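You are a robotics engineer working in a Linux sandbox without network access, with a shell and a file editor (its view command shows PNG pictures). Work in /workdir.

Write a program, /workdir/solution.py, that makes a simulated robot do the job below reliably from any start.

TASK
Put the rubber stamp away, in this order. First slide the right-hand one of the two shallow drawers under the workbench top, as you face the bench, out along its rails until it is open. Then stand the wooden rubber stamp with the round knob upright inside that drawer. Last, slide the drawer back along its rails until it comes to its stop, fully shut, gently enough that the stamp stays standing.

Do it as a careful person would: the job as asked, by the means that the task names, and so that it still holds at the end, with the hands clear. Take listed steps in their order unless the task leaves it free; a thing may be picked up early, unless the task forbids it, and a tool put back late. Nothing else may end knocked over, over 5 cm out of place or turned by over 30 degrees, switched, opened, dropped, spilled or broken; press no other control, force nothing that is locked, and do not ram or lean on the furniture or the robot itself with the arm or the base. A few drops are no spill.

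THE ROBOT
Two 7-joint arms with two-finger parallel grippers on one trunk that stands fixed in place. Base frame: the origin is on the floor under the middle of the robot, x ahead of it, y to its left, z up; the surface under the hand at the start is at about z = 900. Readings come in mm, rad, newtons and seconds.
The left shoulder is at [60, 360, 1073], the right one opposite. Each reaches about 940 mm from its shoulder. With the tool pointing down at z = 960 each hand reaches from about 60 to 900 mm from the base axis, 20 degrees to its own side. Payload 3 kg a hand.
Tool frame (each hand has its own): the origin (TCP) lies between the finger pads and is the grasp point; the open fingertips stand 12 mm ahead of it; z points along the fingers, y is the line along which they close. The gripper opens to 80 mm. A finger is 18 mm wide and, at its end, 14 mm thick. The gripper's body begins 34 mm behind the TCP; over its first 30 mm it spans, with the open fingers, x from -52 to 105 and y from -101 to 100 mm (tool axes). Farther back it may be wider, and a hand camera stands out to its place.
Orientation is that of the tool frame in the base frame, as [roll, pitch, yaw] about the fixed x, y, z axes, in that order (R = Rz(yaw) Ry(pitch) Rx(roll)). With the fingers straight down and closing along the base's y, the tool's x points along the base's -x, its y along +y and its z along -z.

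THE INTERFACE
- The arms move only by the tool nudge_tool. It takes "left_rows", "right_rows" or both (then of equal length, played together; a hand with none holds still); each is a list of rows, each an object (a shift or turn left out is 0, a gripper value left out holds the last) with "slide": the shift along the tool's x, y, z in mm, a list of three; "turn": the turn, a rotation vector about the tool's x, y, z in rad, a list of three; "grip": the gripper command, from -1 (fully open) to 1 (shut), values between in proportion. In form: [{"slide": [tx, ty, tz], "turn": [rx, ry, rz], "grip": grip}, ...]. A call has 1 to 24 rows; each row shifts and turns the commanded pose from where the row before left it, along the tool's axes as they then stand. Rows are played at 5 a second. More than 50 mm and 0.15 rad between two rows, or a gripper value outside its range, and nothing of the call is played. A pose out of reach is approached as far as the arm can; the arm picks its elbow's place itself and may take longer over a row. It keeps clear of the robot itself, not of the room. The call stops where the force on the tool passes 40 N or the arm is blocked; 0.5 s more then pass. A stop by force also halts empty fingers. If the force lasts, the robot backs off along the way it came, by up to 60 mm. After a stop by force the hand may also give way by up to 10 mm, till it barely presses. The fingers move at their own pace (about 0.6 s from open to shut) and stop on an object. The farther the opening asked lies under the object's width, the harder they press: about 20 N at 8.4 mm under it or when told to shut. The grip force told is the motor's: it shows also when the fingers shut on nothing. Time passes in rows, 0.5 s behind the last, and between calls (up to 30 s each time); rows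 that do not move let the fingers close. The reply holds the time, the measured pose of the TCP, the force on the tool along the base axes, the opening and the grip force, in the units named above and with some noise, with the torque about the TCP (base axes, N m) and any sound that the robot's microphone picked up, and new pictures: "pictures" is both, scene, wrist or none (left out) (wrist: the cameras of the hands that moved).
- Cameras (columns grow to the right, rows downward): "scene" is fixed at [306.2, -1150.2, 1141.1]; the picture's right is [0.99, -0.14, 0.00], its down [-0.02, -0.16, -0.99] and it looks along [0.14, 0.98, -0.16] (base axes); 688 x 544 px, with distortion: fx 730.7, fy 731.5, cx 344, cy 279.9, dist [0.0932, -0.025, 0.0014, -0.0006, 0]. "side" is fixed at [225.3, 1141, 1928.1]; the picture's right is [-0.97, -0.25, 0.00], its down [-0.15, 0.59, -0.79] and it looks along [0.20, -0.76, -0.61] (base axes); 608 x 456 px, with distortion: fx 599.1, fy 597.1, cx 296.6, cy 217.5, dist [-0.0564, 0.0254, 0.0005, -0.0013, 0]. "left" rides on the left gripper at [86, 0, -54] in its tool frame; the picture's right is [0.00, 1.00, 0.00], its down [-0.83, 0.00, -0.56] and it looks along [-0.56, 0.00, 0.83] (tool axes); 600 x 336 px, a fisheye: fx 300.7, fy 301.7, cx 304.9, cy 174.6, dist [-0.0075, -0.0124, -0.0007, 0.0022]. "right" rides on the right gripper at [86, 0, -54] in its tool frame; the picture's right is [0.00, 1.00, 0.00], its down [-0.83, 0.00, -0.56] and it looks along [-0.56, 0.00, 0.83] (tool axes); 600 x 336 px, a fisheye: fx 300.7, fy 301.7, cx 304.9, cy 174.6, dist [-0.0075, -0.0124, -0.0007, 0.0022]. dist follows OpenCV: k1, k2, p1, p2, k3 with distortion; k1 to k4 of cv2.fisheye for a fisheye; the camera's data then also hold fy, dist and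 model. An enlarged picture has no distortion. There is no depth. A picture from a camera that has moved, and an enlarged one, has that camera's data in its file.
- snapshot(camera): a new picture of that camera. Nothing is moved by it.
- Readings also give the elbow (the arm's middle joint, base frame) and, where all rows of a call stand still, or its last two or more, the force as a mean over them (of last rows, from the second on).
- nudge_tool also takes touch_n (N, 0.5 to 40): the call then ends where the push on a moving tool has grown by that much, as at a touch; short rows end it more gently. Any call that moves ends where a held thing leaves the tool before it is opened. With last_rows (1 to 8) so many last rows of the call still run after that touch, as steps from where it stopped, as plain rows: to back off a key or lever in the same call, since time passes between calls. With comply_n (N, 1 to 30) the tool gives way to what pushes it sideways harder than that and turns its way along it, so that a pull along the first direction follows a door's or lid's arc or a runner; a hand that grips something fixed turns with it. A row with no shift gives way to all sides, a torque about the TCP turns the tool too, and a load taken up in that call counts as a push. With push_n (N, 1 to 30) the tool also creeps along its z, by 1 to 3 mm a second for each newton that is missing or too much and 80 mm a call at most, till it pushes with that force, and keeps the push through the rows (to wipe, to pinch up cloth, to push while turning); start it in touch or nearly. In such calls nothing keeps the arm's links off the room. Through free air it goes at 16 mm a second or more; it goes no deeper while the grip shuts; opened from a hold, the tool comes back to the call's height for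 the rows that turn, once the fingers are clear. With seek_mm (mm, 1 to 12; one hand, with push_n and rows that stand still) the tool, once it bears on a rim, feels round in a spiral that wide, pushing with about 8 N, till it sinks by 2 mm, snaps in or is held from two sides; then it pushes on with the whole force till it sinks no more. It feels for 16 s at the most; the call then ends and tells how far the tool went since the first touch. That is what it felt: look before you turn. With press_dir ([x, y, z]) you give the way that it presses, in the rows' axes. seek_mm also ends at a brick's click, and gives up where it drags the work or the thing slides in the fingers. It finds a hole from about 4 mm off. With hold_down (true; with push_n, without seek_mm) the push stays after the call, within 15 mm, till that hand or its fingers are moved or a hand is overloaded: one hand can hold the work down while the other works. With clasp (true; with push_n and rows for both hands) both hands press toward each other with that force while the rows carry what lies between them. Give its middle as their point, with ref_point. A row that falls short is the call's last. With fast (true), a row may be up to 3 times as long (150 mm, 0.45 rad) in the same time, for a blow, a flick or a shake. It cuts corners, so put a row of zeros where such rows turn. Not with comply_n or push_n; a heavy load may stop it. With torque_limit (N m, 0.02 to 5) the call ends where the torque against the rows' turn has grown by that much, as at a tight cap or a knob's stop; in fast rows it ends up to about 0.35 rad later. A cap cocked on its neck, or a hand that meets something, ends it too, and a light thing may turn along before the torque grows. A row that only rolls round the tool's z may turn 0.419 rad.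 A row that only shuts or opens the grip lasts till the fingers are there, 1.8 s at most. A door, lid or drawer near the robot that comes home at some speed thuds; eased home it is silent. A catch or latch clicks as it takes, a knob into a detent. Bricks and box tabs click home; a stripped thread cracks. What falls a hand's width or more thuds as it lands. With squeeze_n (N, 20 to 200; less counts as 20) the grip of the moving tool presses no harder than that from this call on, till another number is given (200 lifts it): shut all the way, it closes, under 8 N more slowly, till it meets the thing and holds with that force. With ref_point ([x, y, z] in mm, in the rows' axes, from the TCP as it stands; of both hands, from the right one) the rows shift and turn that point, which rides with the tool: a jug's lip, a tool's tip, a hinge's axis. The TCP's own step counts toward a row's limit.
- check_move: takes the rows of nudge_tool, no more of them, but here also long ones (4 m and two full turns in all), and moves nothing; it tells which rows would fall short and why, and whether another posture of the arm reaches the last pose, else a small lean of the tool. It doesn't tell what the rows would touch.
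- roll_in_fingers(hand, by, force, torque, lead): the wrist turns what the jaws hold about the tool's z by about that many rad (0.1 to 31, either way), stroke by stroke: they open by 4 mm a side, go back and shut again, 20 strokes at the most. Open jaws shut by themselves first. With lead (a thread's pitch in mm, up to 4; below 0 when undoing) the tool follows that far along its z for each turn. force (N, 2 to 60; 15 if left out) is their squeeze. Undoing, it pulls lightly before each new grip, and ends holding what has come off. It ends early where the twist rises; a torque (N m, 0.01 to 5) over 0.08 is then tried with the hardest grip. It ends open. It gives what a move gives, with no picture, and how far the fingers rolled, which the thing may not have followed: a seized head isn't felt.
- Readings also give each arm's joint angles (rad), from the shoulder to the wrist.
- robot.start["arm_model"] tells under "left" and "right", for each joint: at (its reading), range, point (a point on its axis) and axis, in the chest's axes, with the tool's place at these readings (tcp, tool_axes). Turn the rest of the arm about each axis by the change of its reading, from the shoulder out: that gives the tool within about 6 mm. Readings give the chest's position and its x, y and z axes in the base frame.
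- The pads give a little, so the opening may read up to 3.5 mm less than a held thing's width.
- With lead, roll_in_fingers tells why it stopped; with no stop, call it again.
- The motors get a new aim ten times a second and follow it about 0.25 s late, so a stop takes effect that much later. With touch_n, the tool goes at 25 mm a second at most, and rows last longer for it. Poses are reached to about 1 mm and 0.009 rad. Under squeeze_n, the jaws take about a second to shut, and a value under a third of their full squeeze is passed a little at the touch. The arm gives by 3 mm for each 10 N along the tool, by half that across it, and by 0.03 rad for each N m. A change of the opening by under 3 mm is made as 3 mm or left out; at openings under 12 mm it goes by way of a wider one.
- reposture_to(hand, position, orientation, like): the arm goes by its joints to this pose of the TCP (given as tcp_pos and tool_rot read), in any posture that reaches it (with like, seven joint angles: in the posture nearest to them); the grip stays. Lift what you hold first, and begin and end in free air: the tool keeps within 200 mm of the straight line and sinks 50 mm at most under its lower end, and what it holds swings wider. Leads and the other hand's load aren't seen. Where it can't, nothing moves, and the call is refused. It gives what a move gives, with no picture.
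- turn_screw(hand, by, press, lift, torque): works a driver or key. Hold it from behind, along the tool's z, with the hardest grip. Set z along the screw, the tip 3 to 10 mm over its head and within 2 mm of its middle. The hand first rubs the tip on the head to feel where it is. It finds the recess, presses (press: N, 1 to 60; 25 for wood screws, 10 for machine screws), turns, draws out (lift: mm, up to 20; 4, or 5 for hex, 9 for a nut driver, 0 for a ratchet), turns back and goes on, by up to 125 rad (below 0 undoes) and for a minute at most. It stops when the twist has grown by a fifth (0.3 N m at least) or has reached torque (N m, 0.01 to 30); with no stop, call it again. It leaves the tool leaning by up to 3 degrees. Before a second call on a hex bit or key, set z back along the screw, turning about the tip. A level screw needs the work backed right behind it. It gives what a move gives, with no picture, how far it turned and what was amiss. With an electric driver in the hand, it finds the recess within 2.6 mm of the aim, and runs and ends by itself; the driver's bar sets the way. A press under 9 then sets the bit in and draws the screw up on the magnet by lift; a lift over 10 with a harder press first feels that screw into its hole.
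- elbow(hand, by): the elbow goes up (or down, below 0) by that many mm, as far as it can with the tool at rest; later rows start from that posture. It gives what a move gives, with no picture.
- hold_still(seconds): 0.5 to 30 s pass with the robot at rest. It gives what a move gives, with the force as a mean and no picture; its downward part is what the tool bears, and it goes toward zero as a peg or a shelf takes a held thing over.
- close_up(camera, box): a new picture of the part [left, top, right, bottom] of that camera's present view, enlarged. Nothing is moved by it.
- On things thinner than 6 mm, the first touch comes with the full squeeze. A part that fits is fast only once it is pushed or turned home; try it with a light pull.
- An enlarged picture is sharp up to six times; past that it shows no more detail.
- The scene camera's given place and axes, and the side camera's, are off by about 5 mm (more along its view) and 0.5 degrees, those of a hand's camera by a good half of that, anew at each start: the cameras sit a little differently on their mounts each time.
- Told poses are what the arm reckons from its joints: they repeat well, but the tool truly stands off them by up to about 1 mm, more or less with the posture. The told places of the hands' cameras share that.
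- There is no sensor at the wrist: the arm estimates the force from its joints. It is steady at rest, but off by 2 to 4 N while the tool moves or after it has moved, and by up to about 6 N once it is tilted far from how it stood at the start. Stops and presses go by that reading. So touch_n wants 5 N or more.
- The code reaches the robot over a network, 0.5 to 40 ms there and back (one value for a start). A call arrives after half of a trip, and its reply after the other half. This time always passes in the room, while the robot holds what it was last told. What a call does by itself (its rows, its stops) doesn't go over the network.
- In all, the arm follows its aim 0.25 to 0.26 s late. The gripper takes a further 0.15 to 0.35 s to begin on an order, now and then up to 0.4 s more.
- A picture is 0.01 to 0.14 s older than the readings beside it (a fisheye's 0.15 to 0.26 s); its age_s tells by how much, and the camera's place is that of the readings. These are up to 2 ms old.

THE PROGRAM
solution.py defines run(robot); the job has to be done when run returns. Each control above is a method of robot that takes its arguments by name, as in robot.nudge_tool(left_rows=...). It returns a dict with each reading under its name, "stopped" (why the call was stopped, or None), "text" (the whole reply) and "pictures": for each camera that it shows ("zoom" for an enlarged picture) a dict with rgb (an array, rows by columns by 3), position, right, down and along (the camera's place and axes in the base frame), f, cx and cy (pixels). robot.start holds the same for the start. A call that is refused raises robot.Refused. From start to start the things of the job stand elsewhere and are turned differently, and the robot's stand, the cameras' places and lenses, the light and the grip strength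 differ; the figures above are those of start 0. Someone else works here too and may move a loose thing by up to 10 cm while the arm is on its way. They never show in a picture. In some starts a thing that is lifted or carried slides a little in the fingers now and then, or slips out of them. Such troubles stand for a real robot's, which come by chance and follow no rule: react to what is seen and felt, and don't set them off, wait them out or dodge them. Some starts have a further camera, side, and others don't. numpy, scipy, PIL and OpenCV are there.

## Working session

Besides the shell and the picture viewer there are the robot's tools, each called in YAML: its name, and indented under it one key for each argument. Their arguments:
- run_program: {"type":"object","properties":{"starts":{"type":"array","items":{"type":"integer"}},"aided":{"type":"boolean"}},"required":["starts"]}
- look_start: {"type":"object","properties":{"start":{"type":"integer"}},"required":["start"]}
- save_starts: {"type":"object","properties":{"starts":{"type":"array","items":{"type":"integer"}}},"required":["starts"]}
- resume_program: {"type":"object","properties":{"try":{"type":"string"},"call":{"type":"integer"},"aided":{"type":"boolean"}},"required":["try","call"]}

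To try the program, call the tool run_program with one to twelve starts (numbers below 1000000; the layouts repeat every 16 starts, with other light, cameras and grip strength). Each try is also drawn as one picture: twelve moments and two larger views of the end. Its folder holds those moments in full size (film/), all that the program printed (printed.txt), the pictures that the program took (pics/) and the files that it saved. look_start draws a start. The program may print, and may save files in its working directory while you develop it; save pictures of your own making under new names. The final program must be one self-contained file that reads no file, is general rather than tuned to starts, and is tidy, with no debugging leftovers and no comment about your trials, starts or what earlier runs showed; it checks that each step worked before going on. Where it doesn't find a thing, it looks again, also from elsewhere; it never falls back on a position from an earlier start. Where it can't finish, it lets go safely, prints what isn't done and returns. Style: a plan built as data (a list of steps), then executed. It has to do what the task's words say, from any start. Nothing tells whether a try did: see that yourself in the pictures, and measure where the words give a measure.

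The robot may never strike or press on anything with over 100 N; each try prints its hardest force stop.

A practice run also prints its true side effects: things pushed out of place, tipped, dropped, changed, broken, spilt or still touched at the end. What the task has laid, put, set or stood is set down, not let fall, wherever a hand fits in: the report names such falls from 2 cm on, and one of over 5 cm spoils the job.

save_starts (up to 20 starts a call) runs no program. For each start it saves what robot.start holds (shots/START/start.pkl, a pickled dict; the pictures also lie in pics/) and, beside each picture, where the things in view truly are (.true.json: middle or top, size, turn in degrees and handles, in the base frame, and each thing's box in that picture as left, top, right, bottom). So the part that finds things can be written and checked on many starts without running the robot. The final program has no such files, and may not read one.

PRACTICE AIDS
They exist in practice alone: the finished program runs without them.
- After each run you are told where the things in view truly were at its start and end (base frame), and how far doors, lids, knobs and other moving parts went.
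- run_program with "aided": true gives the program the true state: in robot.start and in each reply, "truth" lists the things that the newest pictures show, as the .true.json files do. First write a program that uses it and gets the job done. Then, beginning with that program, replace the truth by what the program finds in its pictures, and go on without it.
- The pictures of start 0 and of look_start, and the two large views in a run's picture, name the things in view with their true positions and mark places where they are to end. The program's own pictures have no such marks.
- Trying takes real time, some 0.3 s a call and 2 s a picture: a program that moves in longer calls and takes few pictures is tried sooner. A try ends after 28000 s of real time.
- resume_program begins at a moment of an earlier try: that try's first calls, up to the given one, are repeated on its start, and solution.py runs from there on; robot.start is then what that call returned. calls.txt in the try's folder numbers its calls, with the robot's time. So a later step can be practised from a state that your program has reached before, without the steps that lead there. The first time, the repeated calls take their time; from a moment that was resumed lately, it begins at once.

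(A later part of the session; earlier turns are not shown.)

View /workdir/v/all_scene.jpg

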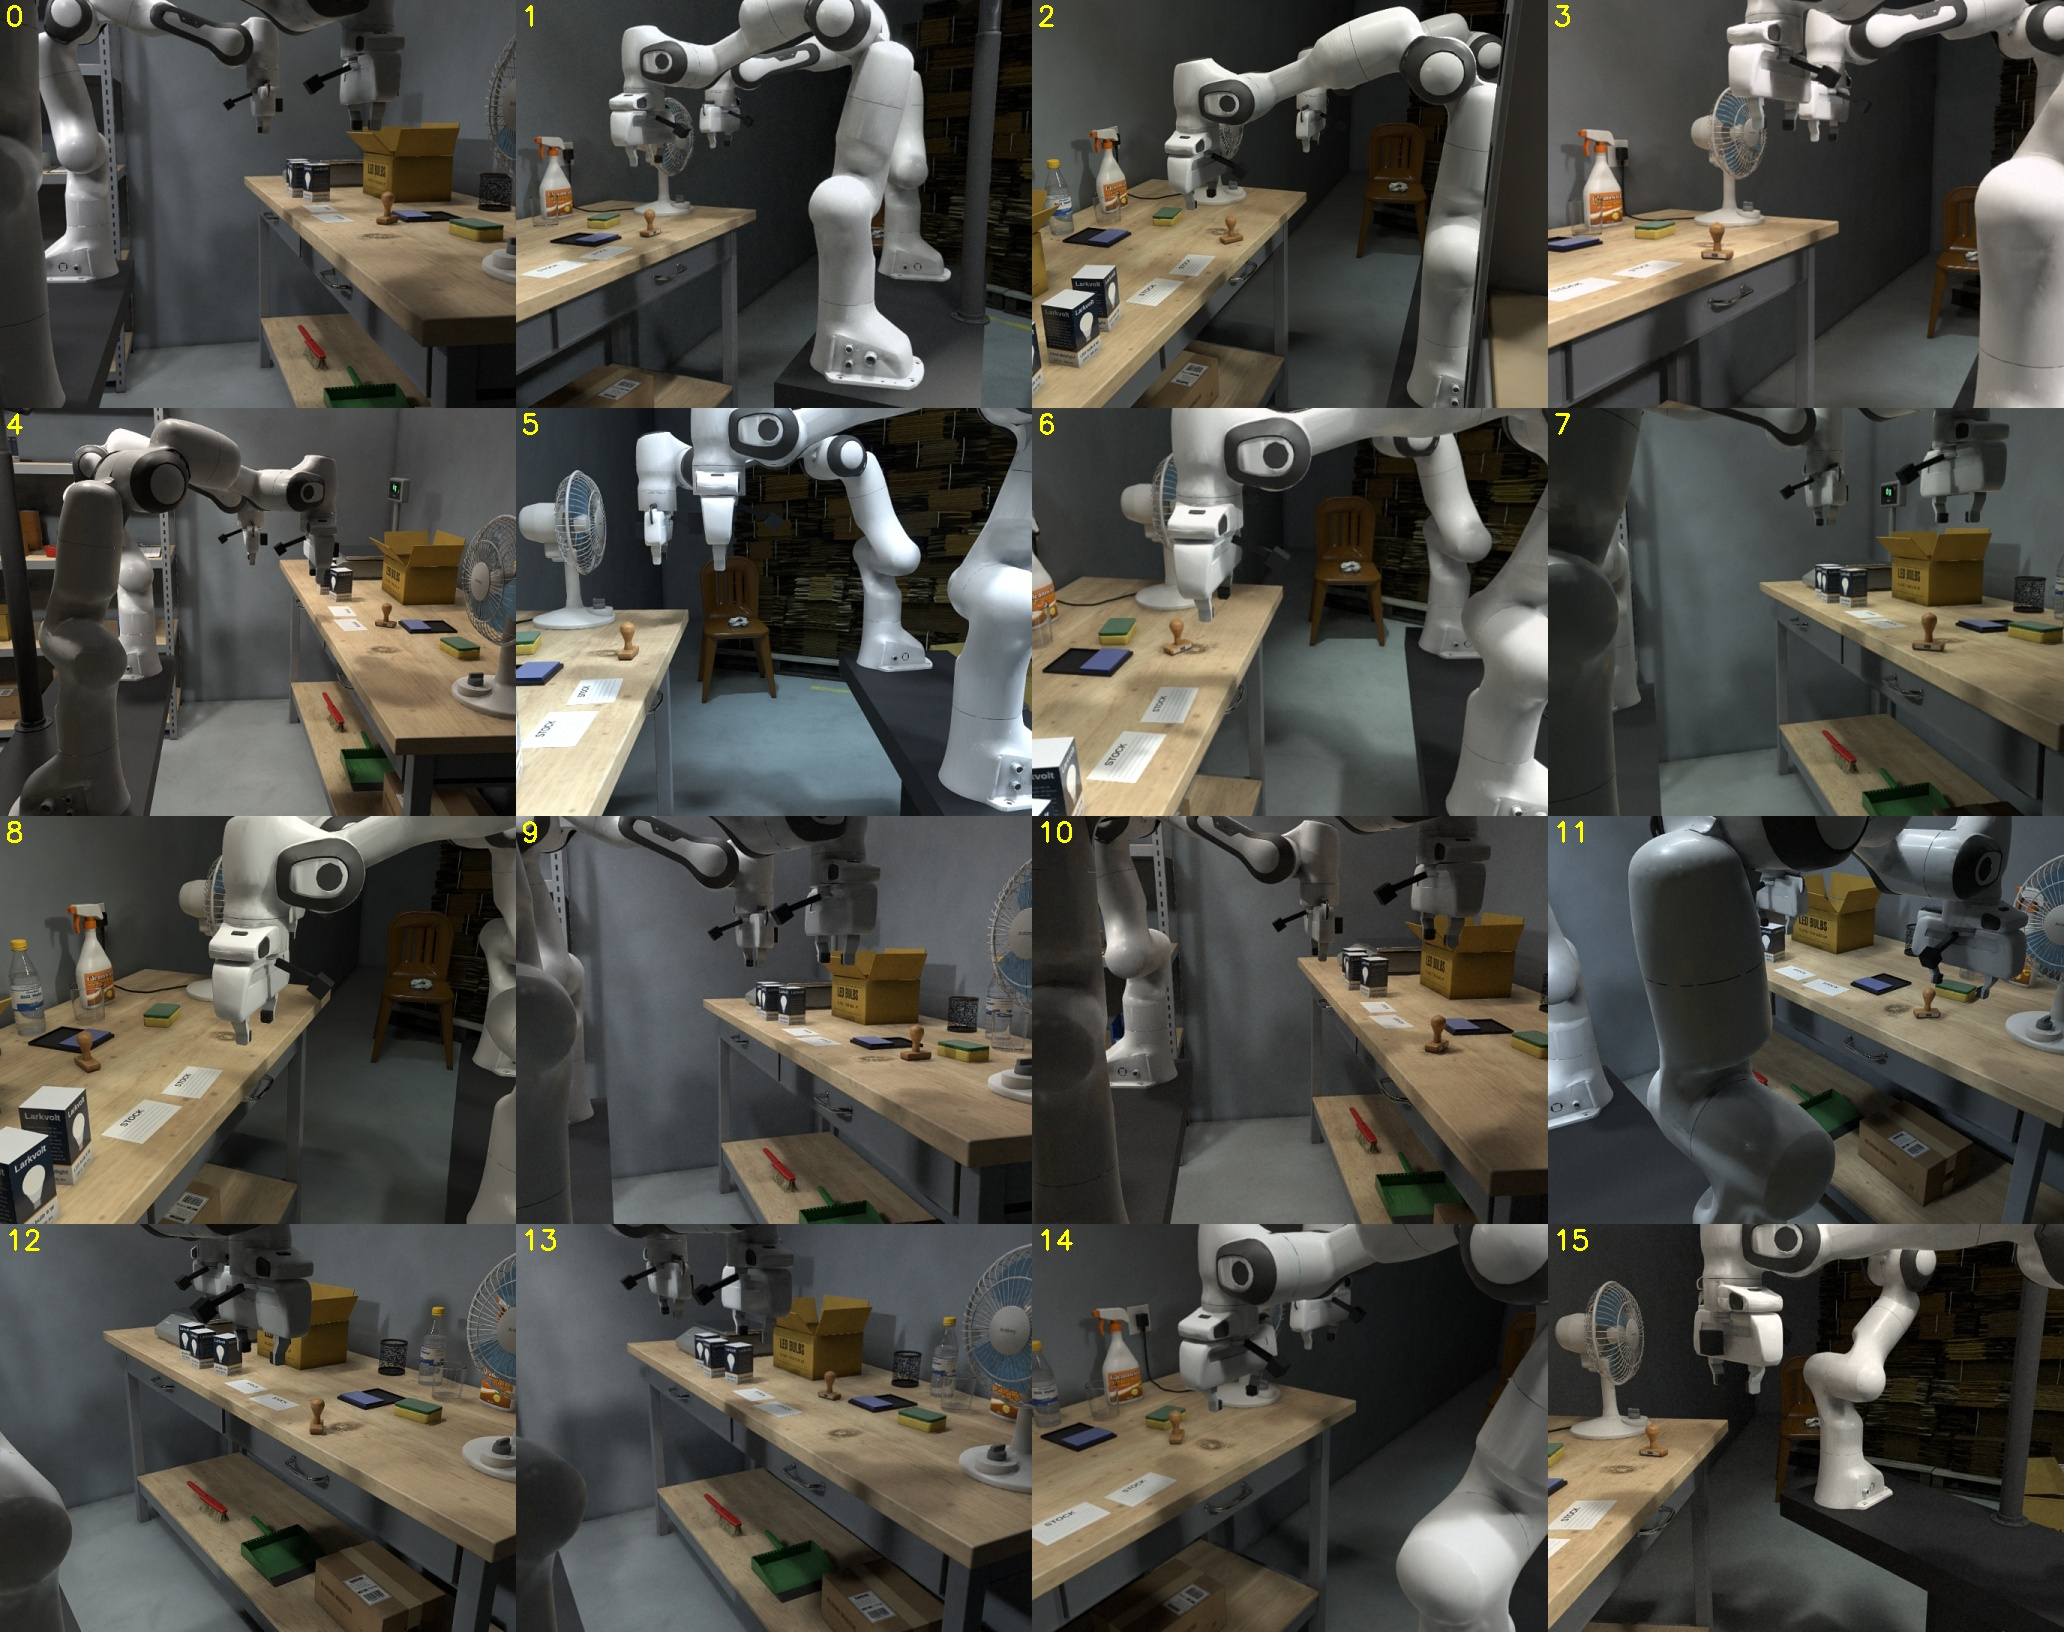

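View /workdir/v/all_right.jpg

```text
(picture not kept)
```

View /workdir/v/all_side.jpg

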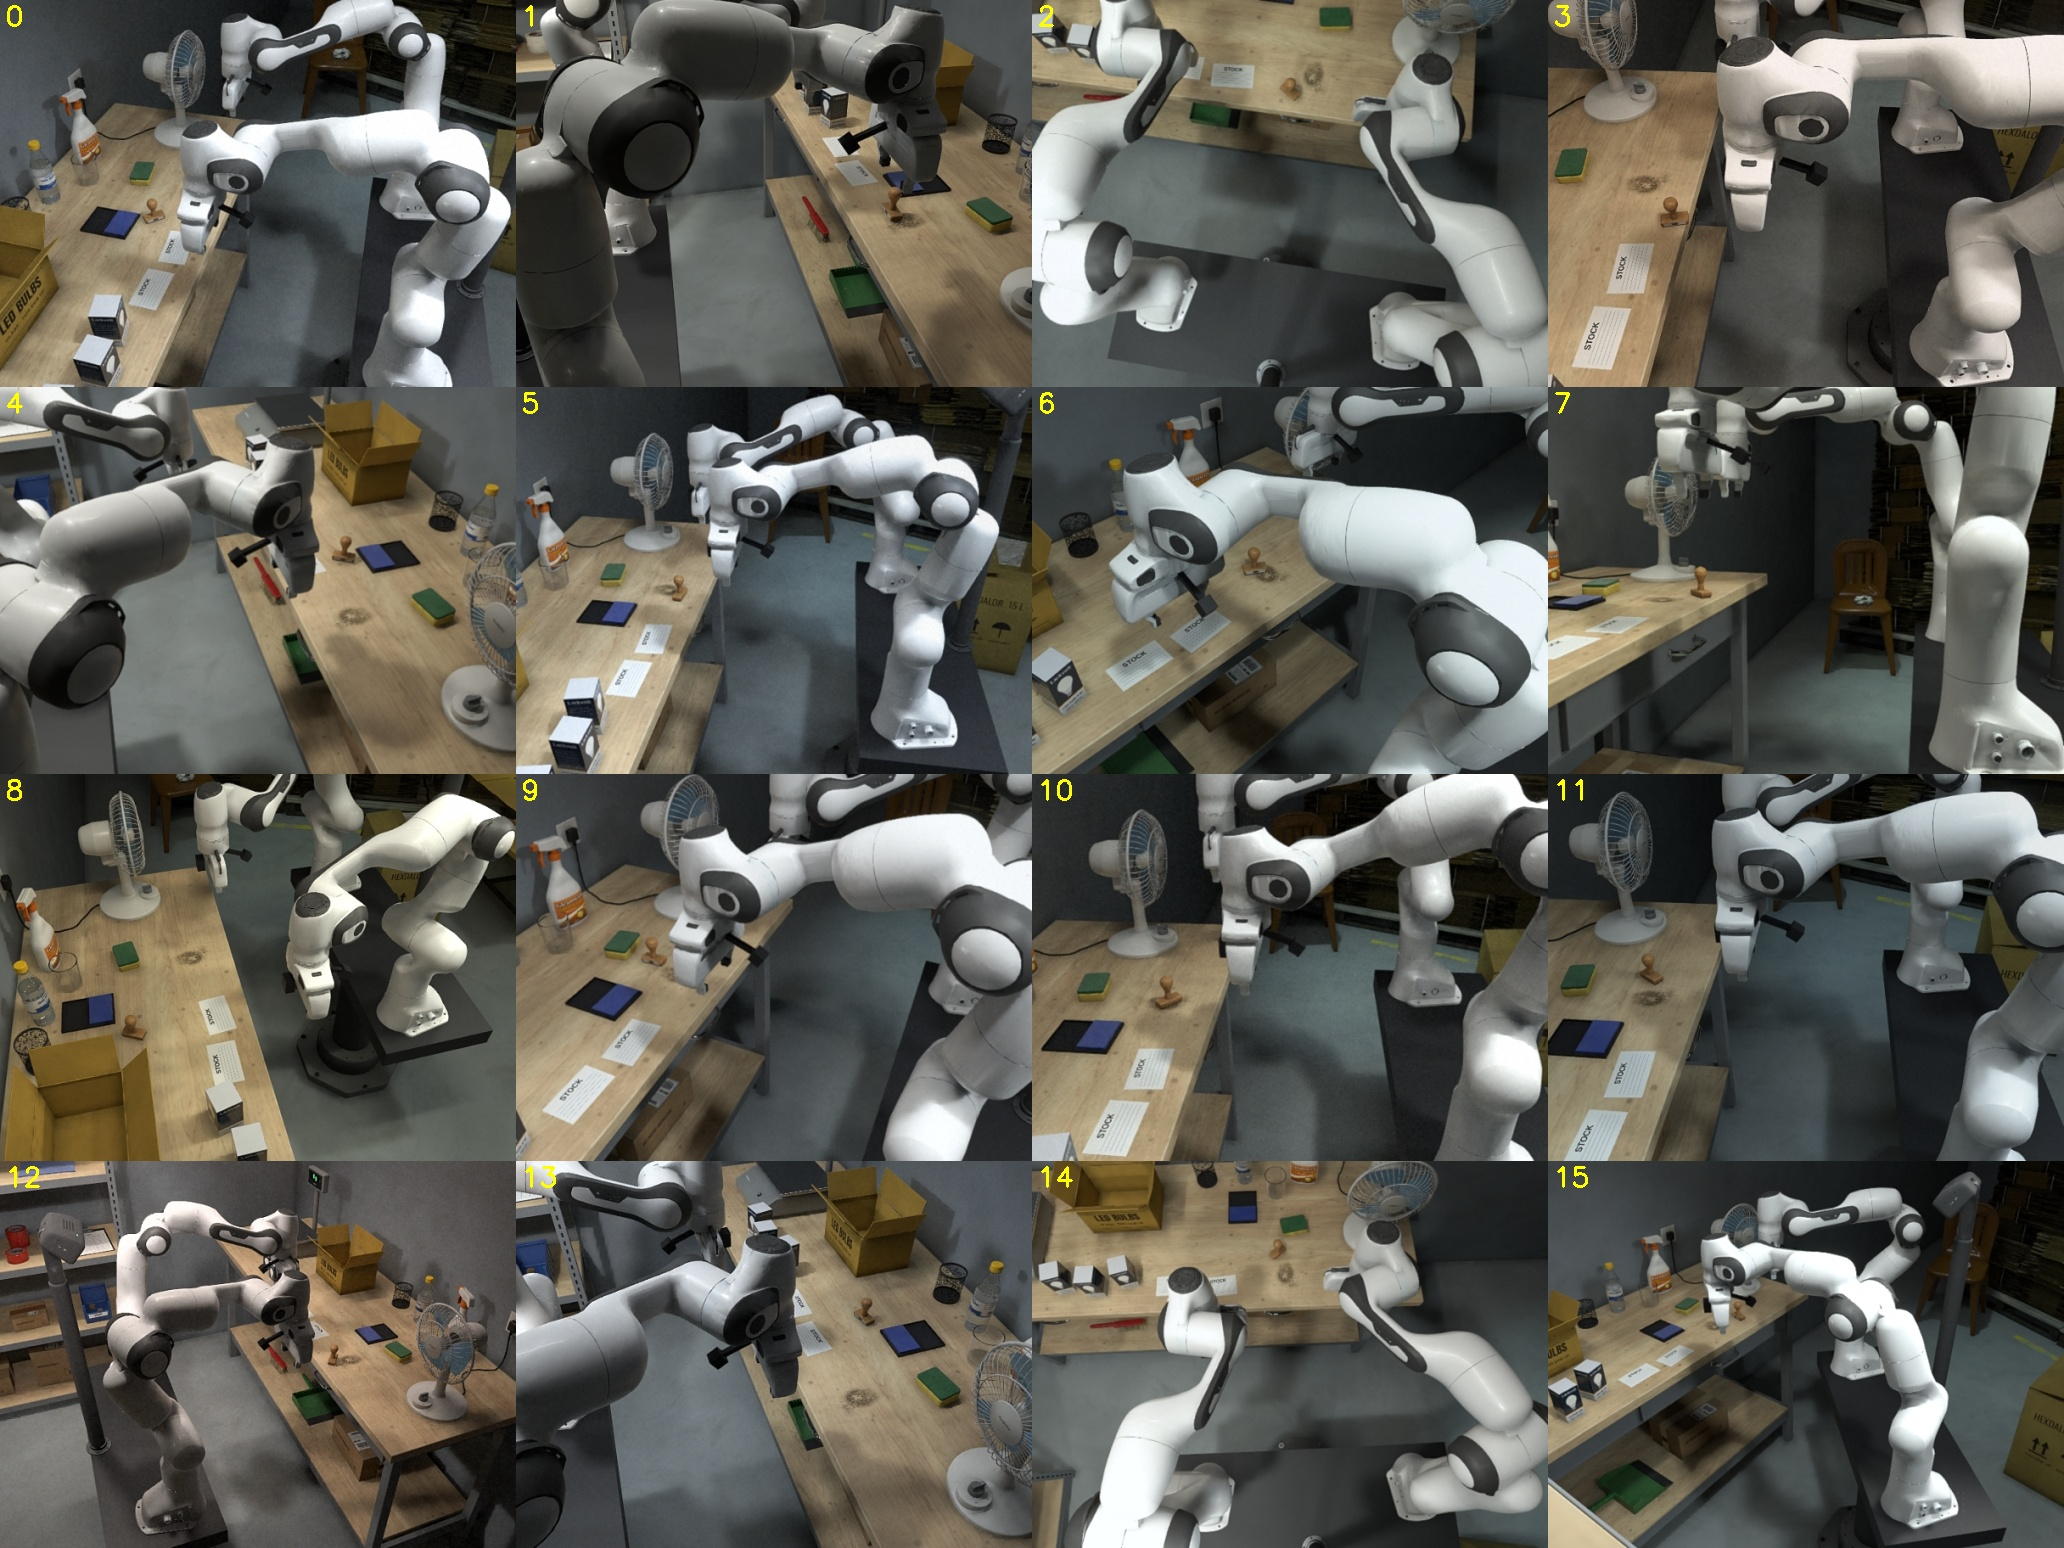

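View /workdir/v/all_left.jpg

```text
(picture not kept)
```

```bash
cd /workdir; cat > cam.py <<'E'
import numpy as np, cv2, json, pickle
def axes(p): return np.array([p['right'],p['down'],p['along']],float)
def project(p,P):
    P=np.asarray(P,float); sh=P.shape[:-1]
    c=(P.reshape(-1,3)-np.asarray(p['position']))@axes(p).T
    d=p.get('dist'); m=p.get('model')
    if m=='fisheye':
        r=np.hypot(c[:,0],c[:,1])+1e-9; t=np.arctan2(r,c[:,2]); t2=t*t
        td=t*(1+t2*(d[0]+t2*(d[1]+t2*(d[2]+t2*d[3]))))
        x,y=c[:,0]*td/r,c[:,1]*td/r
    else:
        x,y=c[:,0]/c[:,2],c[:,1]/c[:,2]
        if d is not None and m:
            r2=x*x+y*y; k=1+r2*(d[0]+r2*(d[1]+r2*d[4]))
            x,y=x*k+2*d[2]*x*y+d[3]*(r2+2*x*x), y*k+d[2]*(r2+2*y*y)+2*d[3]*x*y
    return np.stack([p['f']*x+p['cx'],p.get('fy',p['f'])*y+p['cy']],-1).reshape(sh+(2,))
def rays(p,uv):
    uv=np.asarray(uv,float); sh=uv.shape[:-1]; uv=uv.reshape(-1,2)
    x=(uv[:,0]-p['cx'])/p['f']; y=(uv[:,1]-p['cy'])/p.get('fy',p['f'])
    d=p.get('dist'); m=p.get('model')
    if m=='fisheye':
        td=np.hypot(x,y)+1e-9; t=td.copy()
        for _ in range(8):
            t2=t*t; t=td/(1+t2*(d[0]+t2*(d[1]+t2*(d[2]+t2*d[3]))))
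        c=np.stack([np.sin(t)*x/td,np.sin(t)*y/td,np.cos(t)],-1)
    else:
        if d is not None and m:
            q=cv2.undistortPoints(np.stack([x,y],-1)[:,None],np.eye(3),np.array(d,float))[:,0]; x,y=q[:,0],q[:,1]
        c=np.stack([x,y,np.ones_like(x)],-1); c/=np.linalg.norm(c,axis=1,keepdims=True)
    return (c@axes(p)).reshape(sh+(3,))
def hit(p,uv,ax,val):
    r=rays(p,uv); o=np.asarray(p['position'],float)
    return o+r*((val-o[ax])/r[...,ax])[...,None]
def start(i): return pickle.load(open(f'/workdir/shots/{i}/start.pkl','rb'))
def truth(i):
    out={}
    for c in ('scene','right','left','side'):
        try:
            for t in json.load(open(f'/workdir/shots/{i}/pics/000_{c}.true.json'))['things']: out[t['name']]=t
        except FileNotFoundError: pass
    return out
def load(path):
    p=json.load(open(path[:-4]+'.json')); p['rgb']=cv2.imread(path)[...,::-1].copy(); return p
def ortho(p,o,ex,ey,xr,yr,res):
    xs=np.arange(xr[0],xr[1],res); ys=np.arange(yr[0],yr[1],res)
    X,Y=np.meshgrid(xs,ys)
    P=np.asarray(o,float)+X[...,None]*np.asarray(ex,float)+Y[...,None]*np.asarray(ey,float)
    uv=project(p,P).astype(np.float32)
    return cv2.remap(p['rgb'],uv[...,0],uv[...,1],cv2.INTER_CUBIC)
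E
python3 -c "
from cam import *
ims=[]
for i,c in ((3,'scene'),(13,'scene'),(11,'scene'),(0,'scene'),(14,'scene'),(7,'side')):
    s=start(i); p=s['pictures'][c]; h=truth(i)['right dispatch bench drawer']['handles'][0]
    u,v=project(p,h); u=int(u);v=int(v)
    im=cv2.resize(p['rgb'][v-70:v+60,u-70:u+70,::-1],None,fx=4,fy=4,interpolation=cv2.INTER_CUBIC)
    im=(255*(im/255.)**0.6).astype(np.uint8)
    cv2.drawMarker(im,(282,282),(0,0,255),0,12); ims.append(im)
cv2.imwrite('v/a.png',np.vstack([np.hstack(ims[:3]),np.hstack(ims[3:])]))
s=start(1); p=s['pictures']['scene']
print('platform',hit(p,[[774*4/3-688,372*4/3]],2,740))
s=start(5); p=s['pictures']['scene']
print('platform',hit(p,[[(838-516)*4/3,(651-408)*4/3],[(940-516)*4/3,(812-408)*4/3]],2,740))
s=start(8); p=s['pictures']['side']
print('platform',hit(p,[[385*608/516,(1062-774)*608/516],[490*608/516,(1030-774)*608/516],[292*608/516,(870-774)*608/516]],2,740))
for i in (0,1,3,12,13):
  p=start(i)['pictures']['right']; h=np.array(truth(i)['right dispatch bench drawer']['handles'][0])
  c={0:(66,87),1:(80,106),3:(67,175),12:(138,226),13:(64,181)}[i]
  print(i,hit(p,[c],2,900)-h)
"
```

```text
platform [[175.77251172 474.37995693 740.        ]]
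platform [[ 154.3732524  -535.66056581  740.        ]
 [ 160.88582233  434.20658005  740.        ]]
platform [[ 160.49064876  520.17425703  740.        ]
 [-209.98615652  492.32746026  740.        ]
 [ 137.39225772 -484.41336344  740.        ]]
0 [[  -9.12195439 -514.59902418  102.        ]]
1 [[ -18.49156983 -515.69981664  102.        ]]
3 [[ -11.88859371 -522.91351611  102.        ]]
12 [[ -16.13928407 -521.85292659  102.        ]]
13 [[ -16.08628488 -514.60624132  102.        ]]
```

View /workdir/v/a.png

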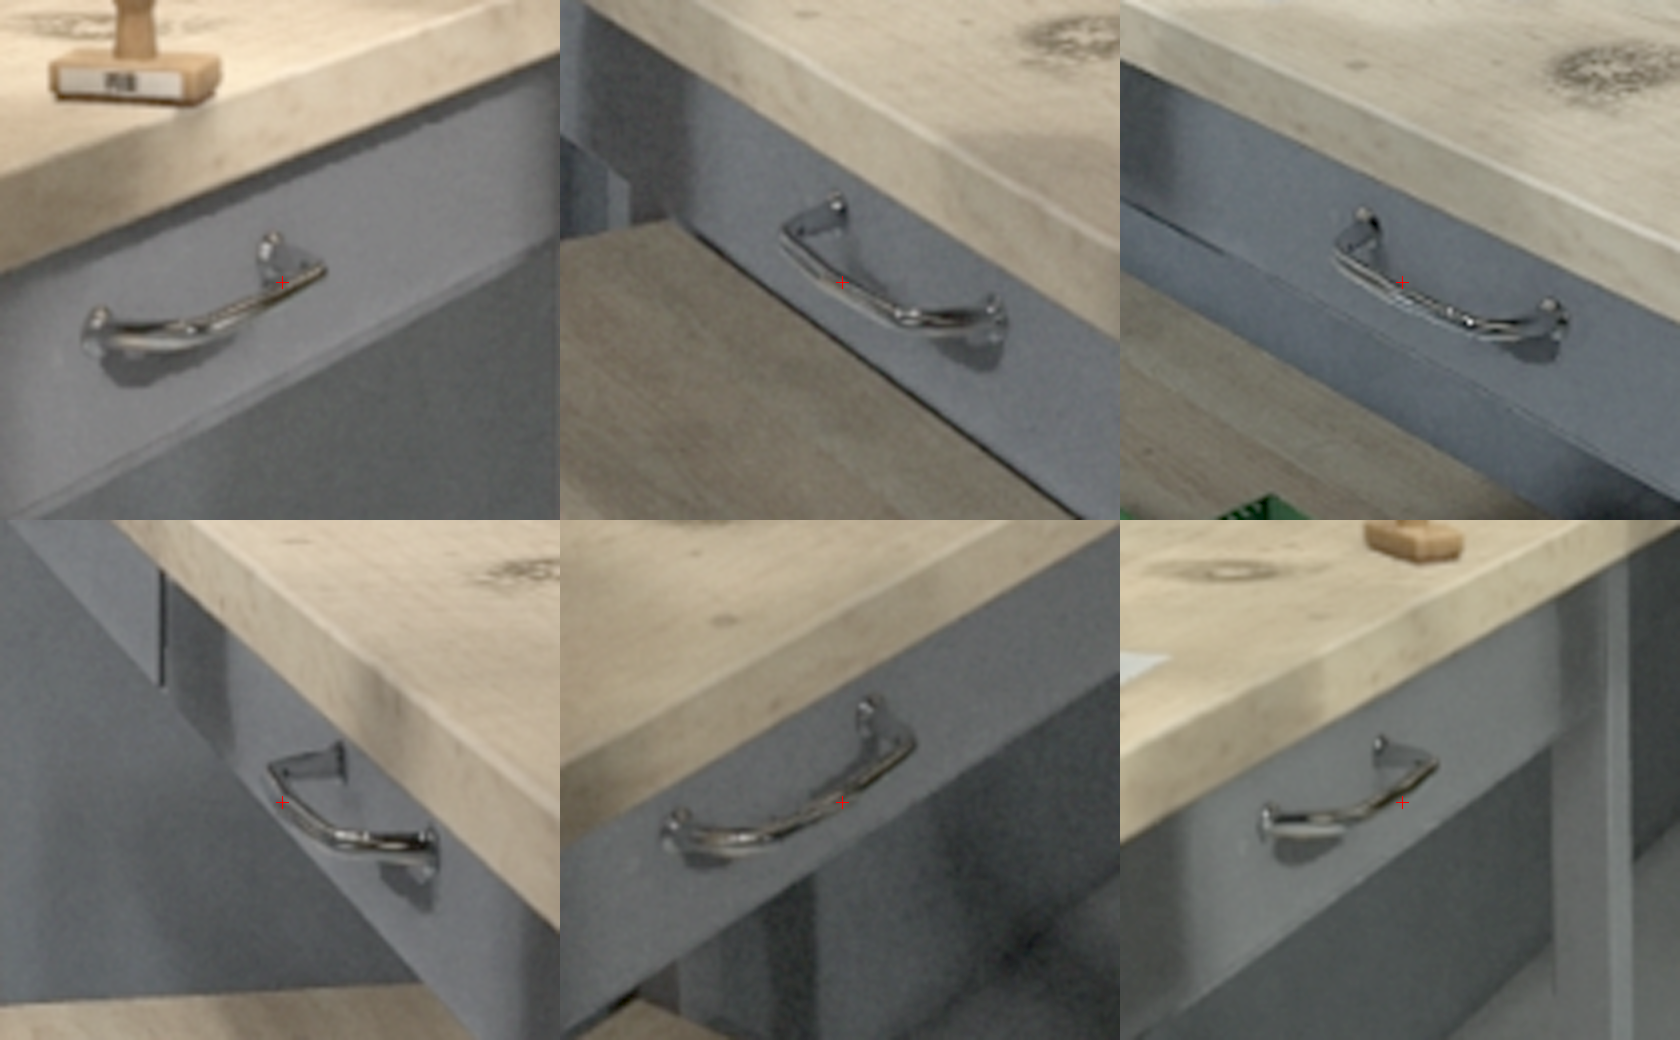

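```bash
cd /workdir; python3 -c "
from cam import *
ims=[]
for i,c in ((3,'scene'),(13,'scene'),(12,'scene'),(14,'scene'),(4,'left'),(12,'right')):
    s=start(i); p=s['pictures'][c]; h=np.array(truth(i)['right dispatch bench drawer']['handles'][0])
    im=ortho(p,h+[40,0,0],[0,-1,0],[0,0,-1],(-1300,600),(-120,130),1)[...,::-1]
    im=(255*(im/255.)**0.6).astype(np.uint8)
    for x in range(0,1900,100): cv2.line(im,(x,0),(x,12),(0,0,255)); cv2.putText(im,str(x-1300),(x,24),0,0.4,(0,0,255))
    for y in range(20,250,50): cv2.line(im,(1280,y),(1320,y),(0,0,255))
    ims.append(im)
cv2.imwrite('v/a.png',np.vstack(ims))
"
```

```text
(no output)
```

View /workdir/v/a.png

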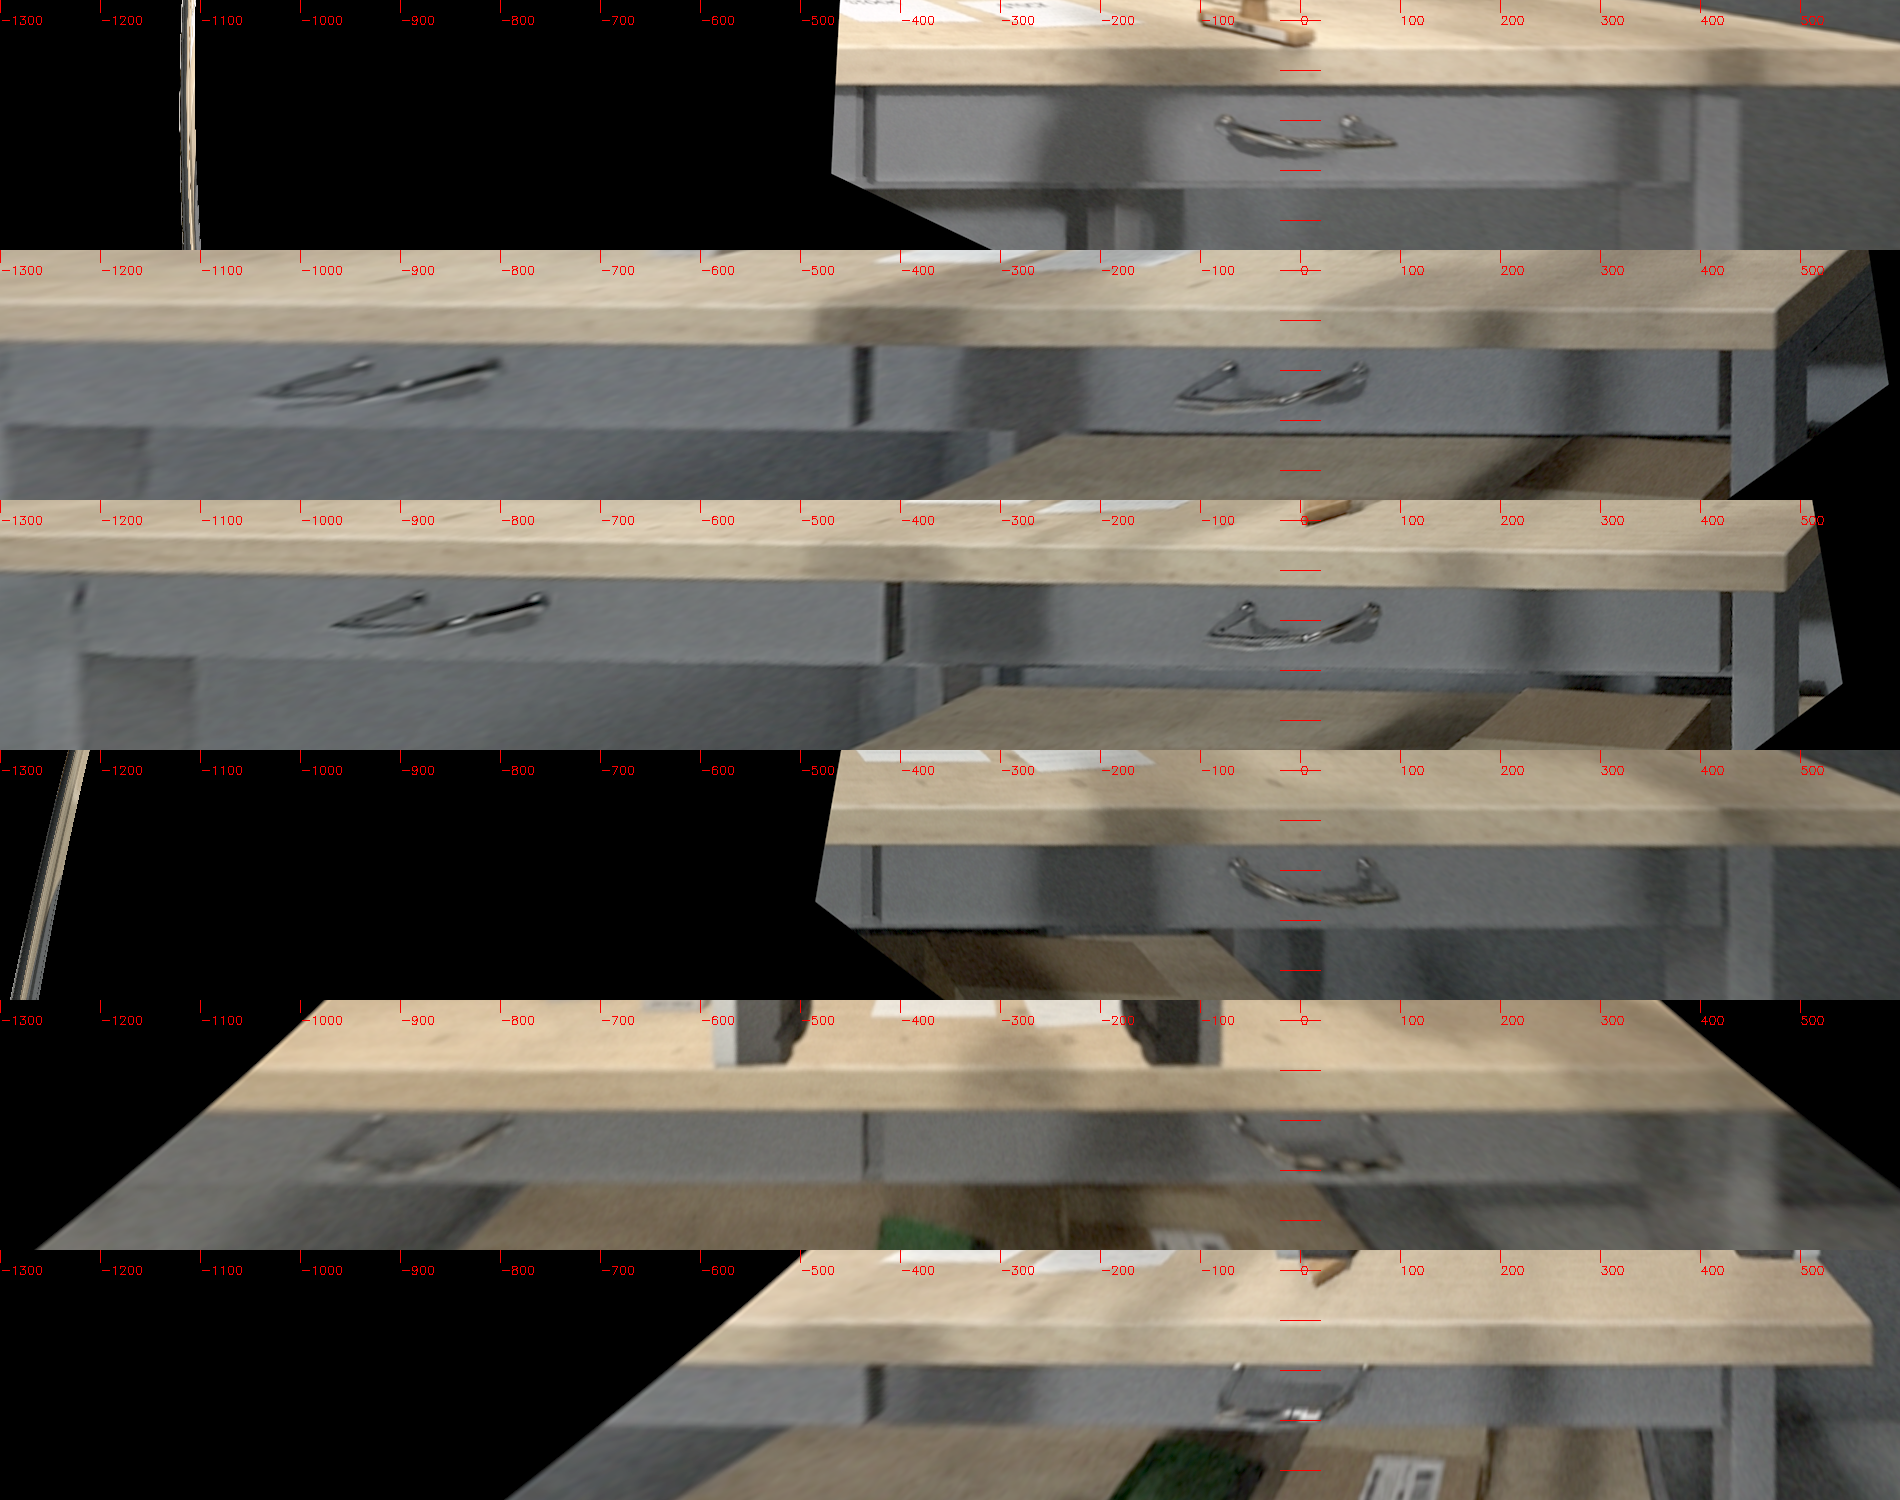

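look_start:
  start: 15

```text
clock: 0.0
left_tcp_pos: [548.7, -94.8, 1146.1]
left_tool_rot: [3.141, 0.0, 3.142]
left_contact_force: [0.0, 0.0, 0.0]
left_ft_torque: [0.0, 0.0, 0.0]
left_gripper_width: 80.0
left_grasp_force: 0.1
left_joint angles: [0.653, 0.356, 0.12, 1.396, -0.044, 1.391, 0.775]
left_elbow: [201.9, 239.1, 1340.9]
right_tcp_pos: [356.1, -410.9, 1172.2]
right_tool_rot: [-3.142, 0.0, -3.141]
right_contact_force: [0.0, 0.0, 0.0]
right_ft_torque: [0.0, 0.0, 0.0]
right_gripper_width: 80.0
right_grasp_force: 0.0
right_joint angles: [-0.073, -0.838, -0.07, 2.534, -0.052, 1.445, -0.113]
right_elbow: [-120.0, -353.0, 1346.0]
chest position: [0.1, 0.0, 1072.9]
chest axes: [[1.0, 0.0, 0.0], [0.0, 1.0, 0.0], [0.0, 0.0, 1.0]]
pictures: runs/002_start15/pics/000_scene.png, runs/002_start15/pics/000_right.png, runs/002_start15/pics/000_left.png, runs/002_start15/pics/000_side.png
```

View /workdir/runs/002_start15/pics/000_scene.png

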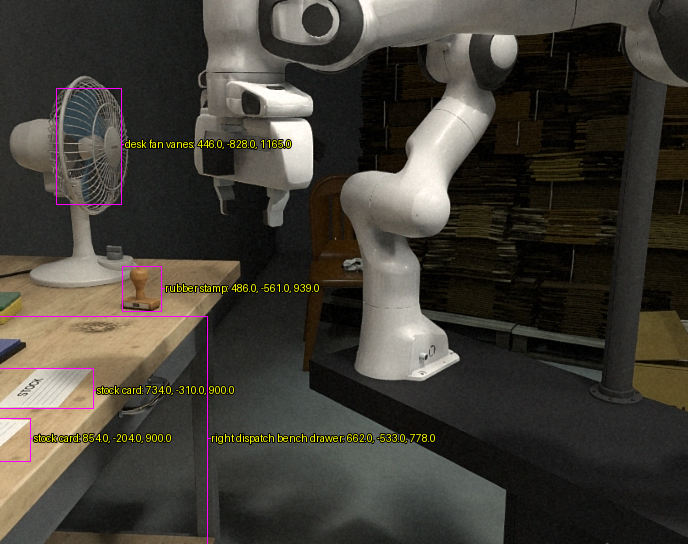

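View /workdir/runs/002_start15/pics/000_side.png

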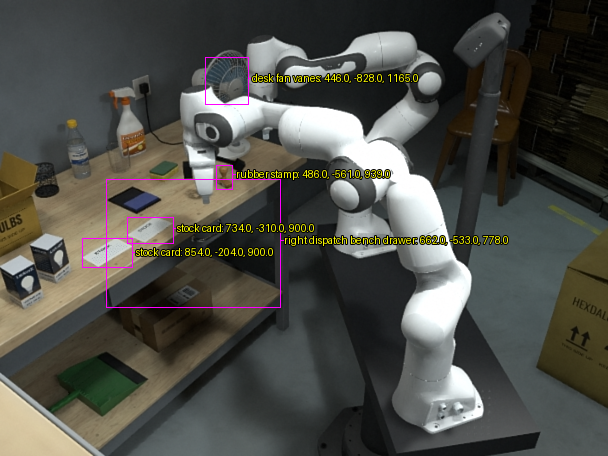

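```bash
cd /workdir; cat > kin.py <<'E'
import numpy as np
from scipy.spatial.transform import Rotation as Rot
from scipy.optimize import least_squares
def rodr(a,t):
    K=np.array([[0,-a[2],a[1]],[a[2],0,-a[0]],[-a[1],a[0],0]])
    return np.eye(3)+np.sin(t)*K+(1-np.cos(t))*K@K
class Arm:
    def __init__(s,start,hand):
        m=start['arm_model'][hand]; c=np.array(start['chest position'])
        s.q0=np.array(m['at']); s.lim=np.array(m['range']); s.pt=np.array(m['point'])+c
        s.ax=np.array(m['axis']); s.ax/=np.linalg.norm(s.ax,axis=1,keepdims=True)
        s.tcp=np.array(m['tcp'])+c; s.R0=Rot.from_matrix(np.array(m['tool_axes']).T).as_matrix()
    def fk(s,q):
        R=np.eye(3); t=np.zeros(3); P=[];A=[]
        for i in range(7):
            P.append(R@s.pt[i]+t); A.append(R@s.ax[i])
            r=rodr(s.ax[i],q[i]-s.q0[i]); t=R@(s.pt[i]-r@s.pt[i])+t; R=R@r
        return R@s.tcp+t,R@s.R0,np.array(P),np.array(A)
    def ik(s,p,Rt,q,n=60,pref=None,k=0.0):
        q=np.array(q,float)
        for _ in range(n):
            x,R,P,A=s.fk(q)
            e=np.r_[(p-x)/300,Rot.from_matrix(Rt@R.T).as_rotvec()]
            J=np.vstack([np.cross(A,x-P).T/300,A.T])
            Ji=J.T@np.linalg.inv(J@J.T+1e-3*np.eye(6))
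            dq=Ji@e
            if k:
                mid=s.lim.mean(1); half=(s.lim[:,1]-s.lim[:,0])/2
                g=-((q-mid)/half)**3
                dq+=k*(np.eye(7)-Ji@J)@g
            m=np.abs(dq).max()
            if m>0.3: dq*=0.3/m
            q=np.clip(q+dq,s.lim[:,0],s.lim[:,1])
            if m<1e-4: break
        x,R,P,A=s.fk(q)
        return q,np.linalg.norm(p-x),np.linalg.norm(Rot.from_matrix(Rt@R.T).as_rotvec())
def handle_R(yaw,pitch,side):
    z=np.array([np.cos(pitch),0,-np.sin(pitch)]); x=np.array([0,side,0.]); y=np.cross(z,x)
    return Rot.from_euler('z',yaw).as_matrix()@np.stack([x,y,z],1)
E
cat > t1.py <<'E'
from kin import *; from cam import *
np.set_printoptions(precision=2,suppress=True,linewidth=200)
s=start(0); rng=np.random.default_rng(0)
for name,h,yaw in (('6',(564,141,798),0),('12',(714,-9,798),0),('15',(534,-405,798),-np.pi/4)):
  for hand in ('right','left'):
    a=Arm(s,hand)
    for side in (1,-1):
        sols=[]
        for t in range(40):
            q,e1,e2=a.ik(np.array(h,float),handle_R(yaw,0,side),rng.uniform(a.lim[:,0],a.lim[:,1])*[0.4,0.5,0.4,1,1,1,1],n=150,k=0.15)
            if e1<3 and e2<0.02 and not any(np.abs(q-o).max()<0.5 for o in sols): sols.append(q)
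        for q in sols:
            x,R,P,A=a.fk(q); print(name,hand,side,q,'elbow',P[3].round(),'wrist',P[5].round(),'margin %.2f'%np.minimum(q-a.lim[:,0],a.lim[:,1]-q).min())
E
python3 t1.py
```

```text
6 right 1 [ 1.37  1.04 -0.43  1.69 -1.83  1.08 -1.88] elbow [ 155.  -63. 1169.] wrist [357. 114. 882.] margin 0.69
6 right 1 [-1.33 -1.41  2.13  1.69 -1.32  0.6  -1.88] elbow [  52.  -34. 1081.] wrist [357. 114. 882.] margin 0.32
6 right -1 [ 1.25  1.   -0.29  1.69 -1.92  1.16  1.23] elbow [ 178.  -74. 1177.] wrist [357. 112. 881.] margin 0.73
6 right -1 [-1.3  -1.46  2.08  1.69 -1.24  0.55  1.24] elbow [  43.  -34. 1066.] wrist [357. 112. 881.] margin 0.26
6 right -1 [-2.47 -1.01 -2.77  1.74 -2.32  1.52  1.05] elbow [ 283. -144. 1175.] wrist [357.  97. 874.] margin 0.09
6 left 1 [-1.53 -1.06  2.33  2.32 -2.16  0.99  1.97] elbow [ 109.   55. 1180.] wrist [357. 107. 879.] margin 0.11
6 left 1 [-0.87  1.55  0.92  2.42  2.67  1.65  0.42] elbow [ 314.  560. 1029.] wrist [357. 221. 834.] margin 0.17
6 left 1 [ 0.75  0.69 -0.1   2.39 -2.47  1.48  1.59] elbow [ 259.  185. 1264.] wrist [357. 140. 886.] margin 0.39
6 left -1 [ 1.38  0.88 -0.63  2.35 -2.25  1.18 -1.3 ] elbow [ 162.   88. 1223.] wrist [357. 117. 883.] margin 0.61
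6 left -1 [-0.78  1.44  0.91  2.43  2.77  1.71 -2.61] elbow [ 333.  540. 1065.] wrist [357. 217. 842.] margin 0.09
12 right 1 [ 1.19  1.14 -0.65  1.66 -2.12  0.85 -1.59] elbow [ 222.  -86. 1146.] wrist [507. -11. 886.] margin 0.59
12 right 1 [-1.67 -1.47  2.08  1.61 -1.83  0.51 -1.42] elbow [ 162.  -50. 1065.] wrist [507.   4. 885.] margin 0.26
12 right -1 [-0.42  1.68  1.12  1.76  2.86  1.43  0.42] elbow [ 374. -418. 1003.] wrist [507. -90. 834.] margin 0.00
12 right -1 [ 0.89  0.99 -0.3   1.69 -2.31  1.06  1.4 ] elbow [ 272. -135. 1179.] wrist [507. -23. 885.] margin 0.55
12 right -1 [-1.72 -1.38  2.16  1.62 -1.9   0.59  1.68] elbow [ 174.  -54. 1086.] wrist [507.   1. 885.] margin 0.34
12 left 1 [ 0.94  1.02 -0.33  1.64 -2.26  1.03  1.39] elbow [ 265.  125. 1171.] wrist [507.   7. 885.] margin 0.61
12 left 1 [-0.37  1.7   1.14  1.72  2.86  1.43  0.4 ] elbow [375. 403. 997.] wrist [507.  72. 832.] margin 0.00
12 left -1 [ 1.2   1.15 -0.65  1.61 -2.08  0.84 -1.63] elbow [ 222.   85. 1141.] wrist [507.  -3. 886.] margin 0.58
12 left -1 [-1.67 -1.48  2.07  1.57 -1.77  0.5  -1.49] elbow [ 162.   50. 1062.] wrist [507. -16. 886.] margin 0.25
15 right 1 [ 0.87  0.77 -0.49  2.45 -1.88  1.25 -1.46] elbow [ 266. -177. 1249.] wrist [ 394. -252.  886.] margin 0.59
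15 right 1 [-1.66 -1.27  2.17  2.42 -1.56  0.63 -1.37] elbow [ 156.  -52. 1123.] wrist [ 400. -246.  884.] margin 0.46
15 right 1 [-1.3   1.62  0.85  2.56  2.7   2.14 -2.75] elbow [ 203. -646. 1004.] wrist [ 330. -316.  832.] margin 0.11
15 right -1 [ 0.18  0.67  0.1   2.48 -2.09  1.63  1.54] elbow [ 315. -305. 1270.] wrist [ 386. -260.  886.] margin 0.53
15 right -1 [-1.61 -1.33  2.14  2.42 -1.52  0.56  1.77] elbow [ 143.  -46. 1104.] wrist [ 400. -246.  884.] margin 0.31
15 right -1 [ 2.41 -1.   -2.36  2.55 -2.63  2.11  1.13] elbow [ 321. -515. 1193.] wrist [ 361. -285.  878.] margin 0.23
15 right -1 [-1.68 -1.73  2.41  2.15  1.93 -0.58 -1.29] elbow [147. -65. 963.] wrist [ 371. -272.  715.] margin 0.00
15 right -1 [-1.38  1.71  0.84  2.55  2.58  2.08  0.3 ] elbow [ 178. -648.  974.] wrist [ 328. -318.  824.] margin 0.02
15 right -1 [ 1.5   1.29 -0.99  2.42 -1.55  0.6   1.77] elbow [ 151.  -49. 1116.] wrist [ 400. -246.  884.] margin 0.30
15 left 1 [ 1.23  1.63 -0.68  0.49 -2.11  0.44  1.33] elbow [214.  84. 990.] wrist [ 402. -244.  884.] margin 0.10
15 left -1 [ 1.24  1.64 -0.74  0.49 -2.06  0.43 -1.8 ] elbow [213.  84. 990.] wrist [ 401. -244.  884.] margin 0.09
```

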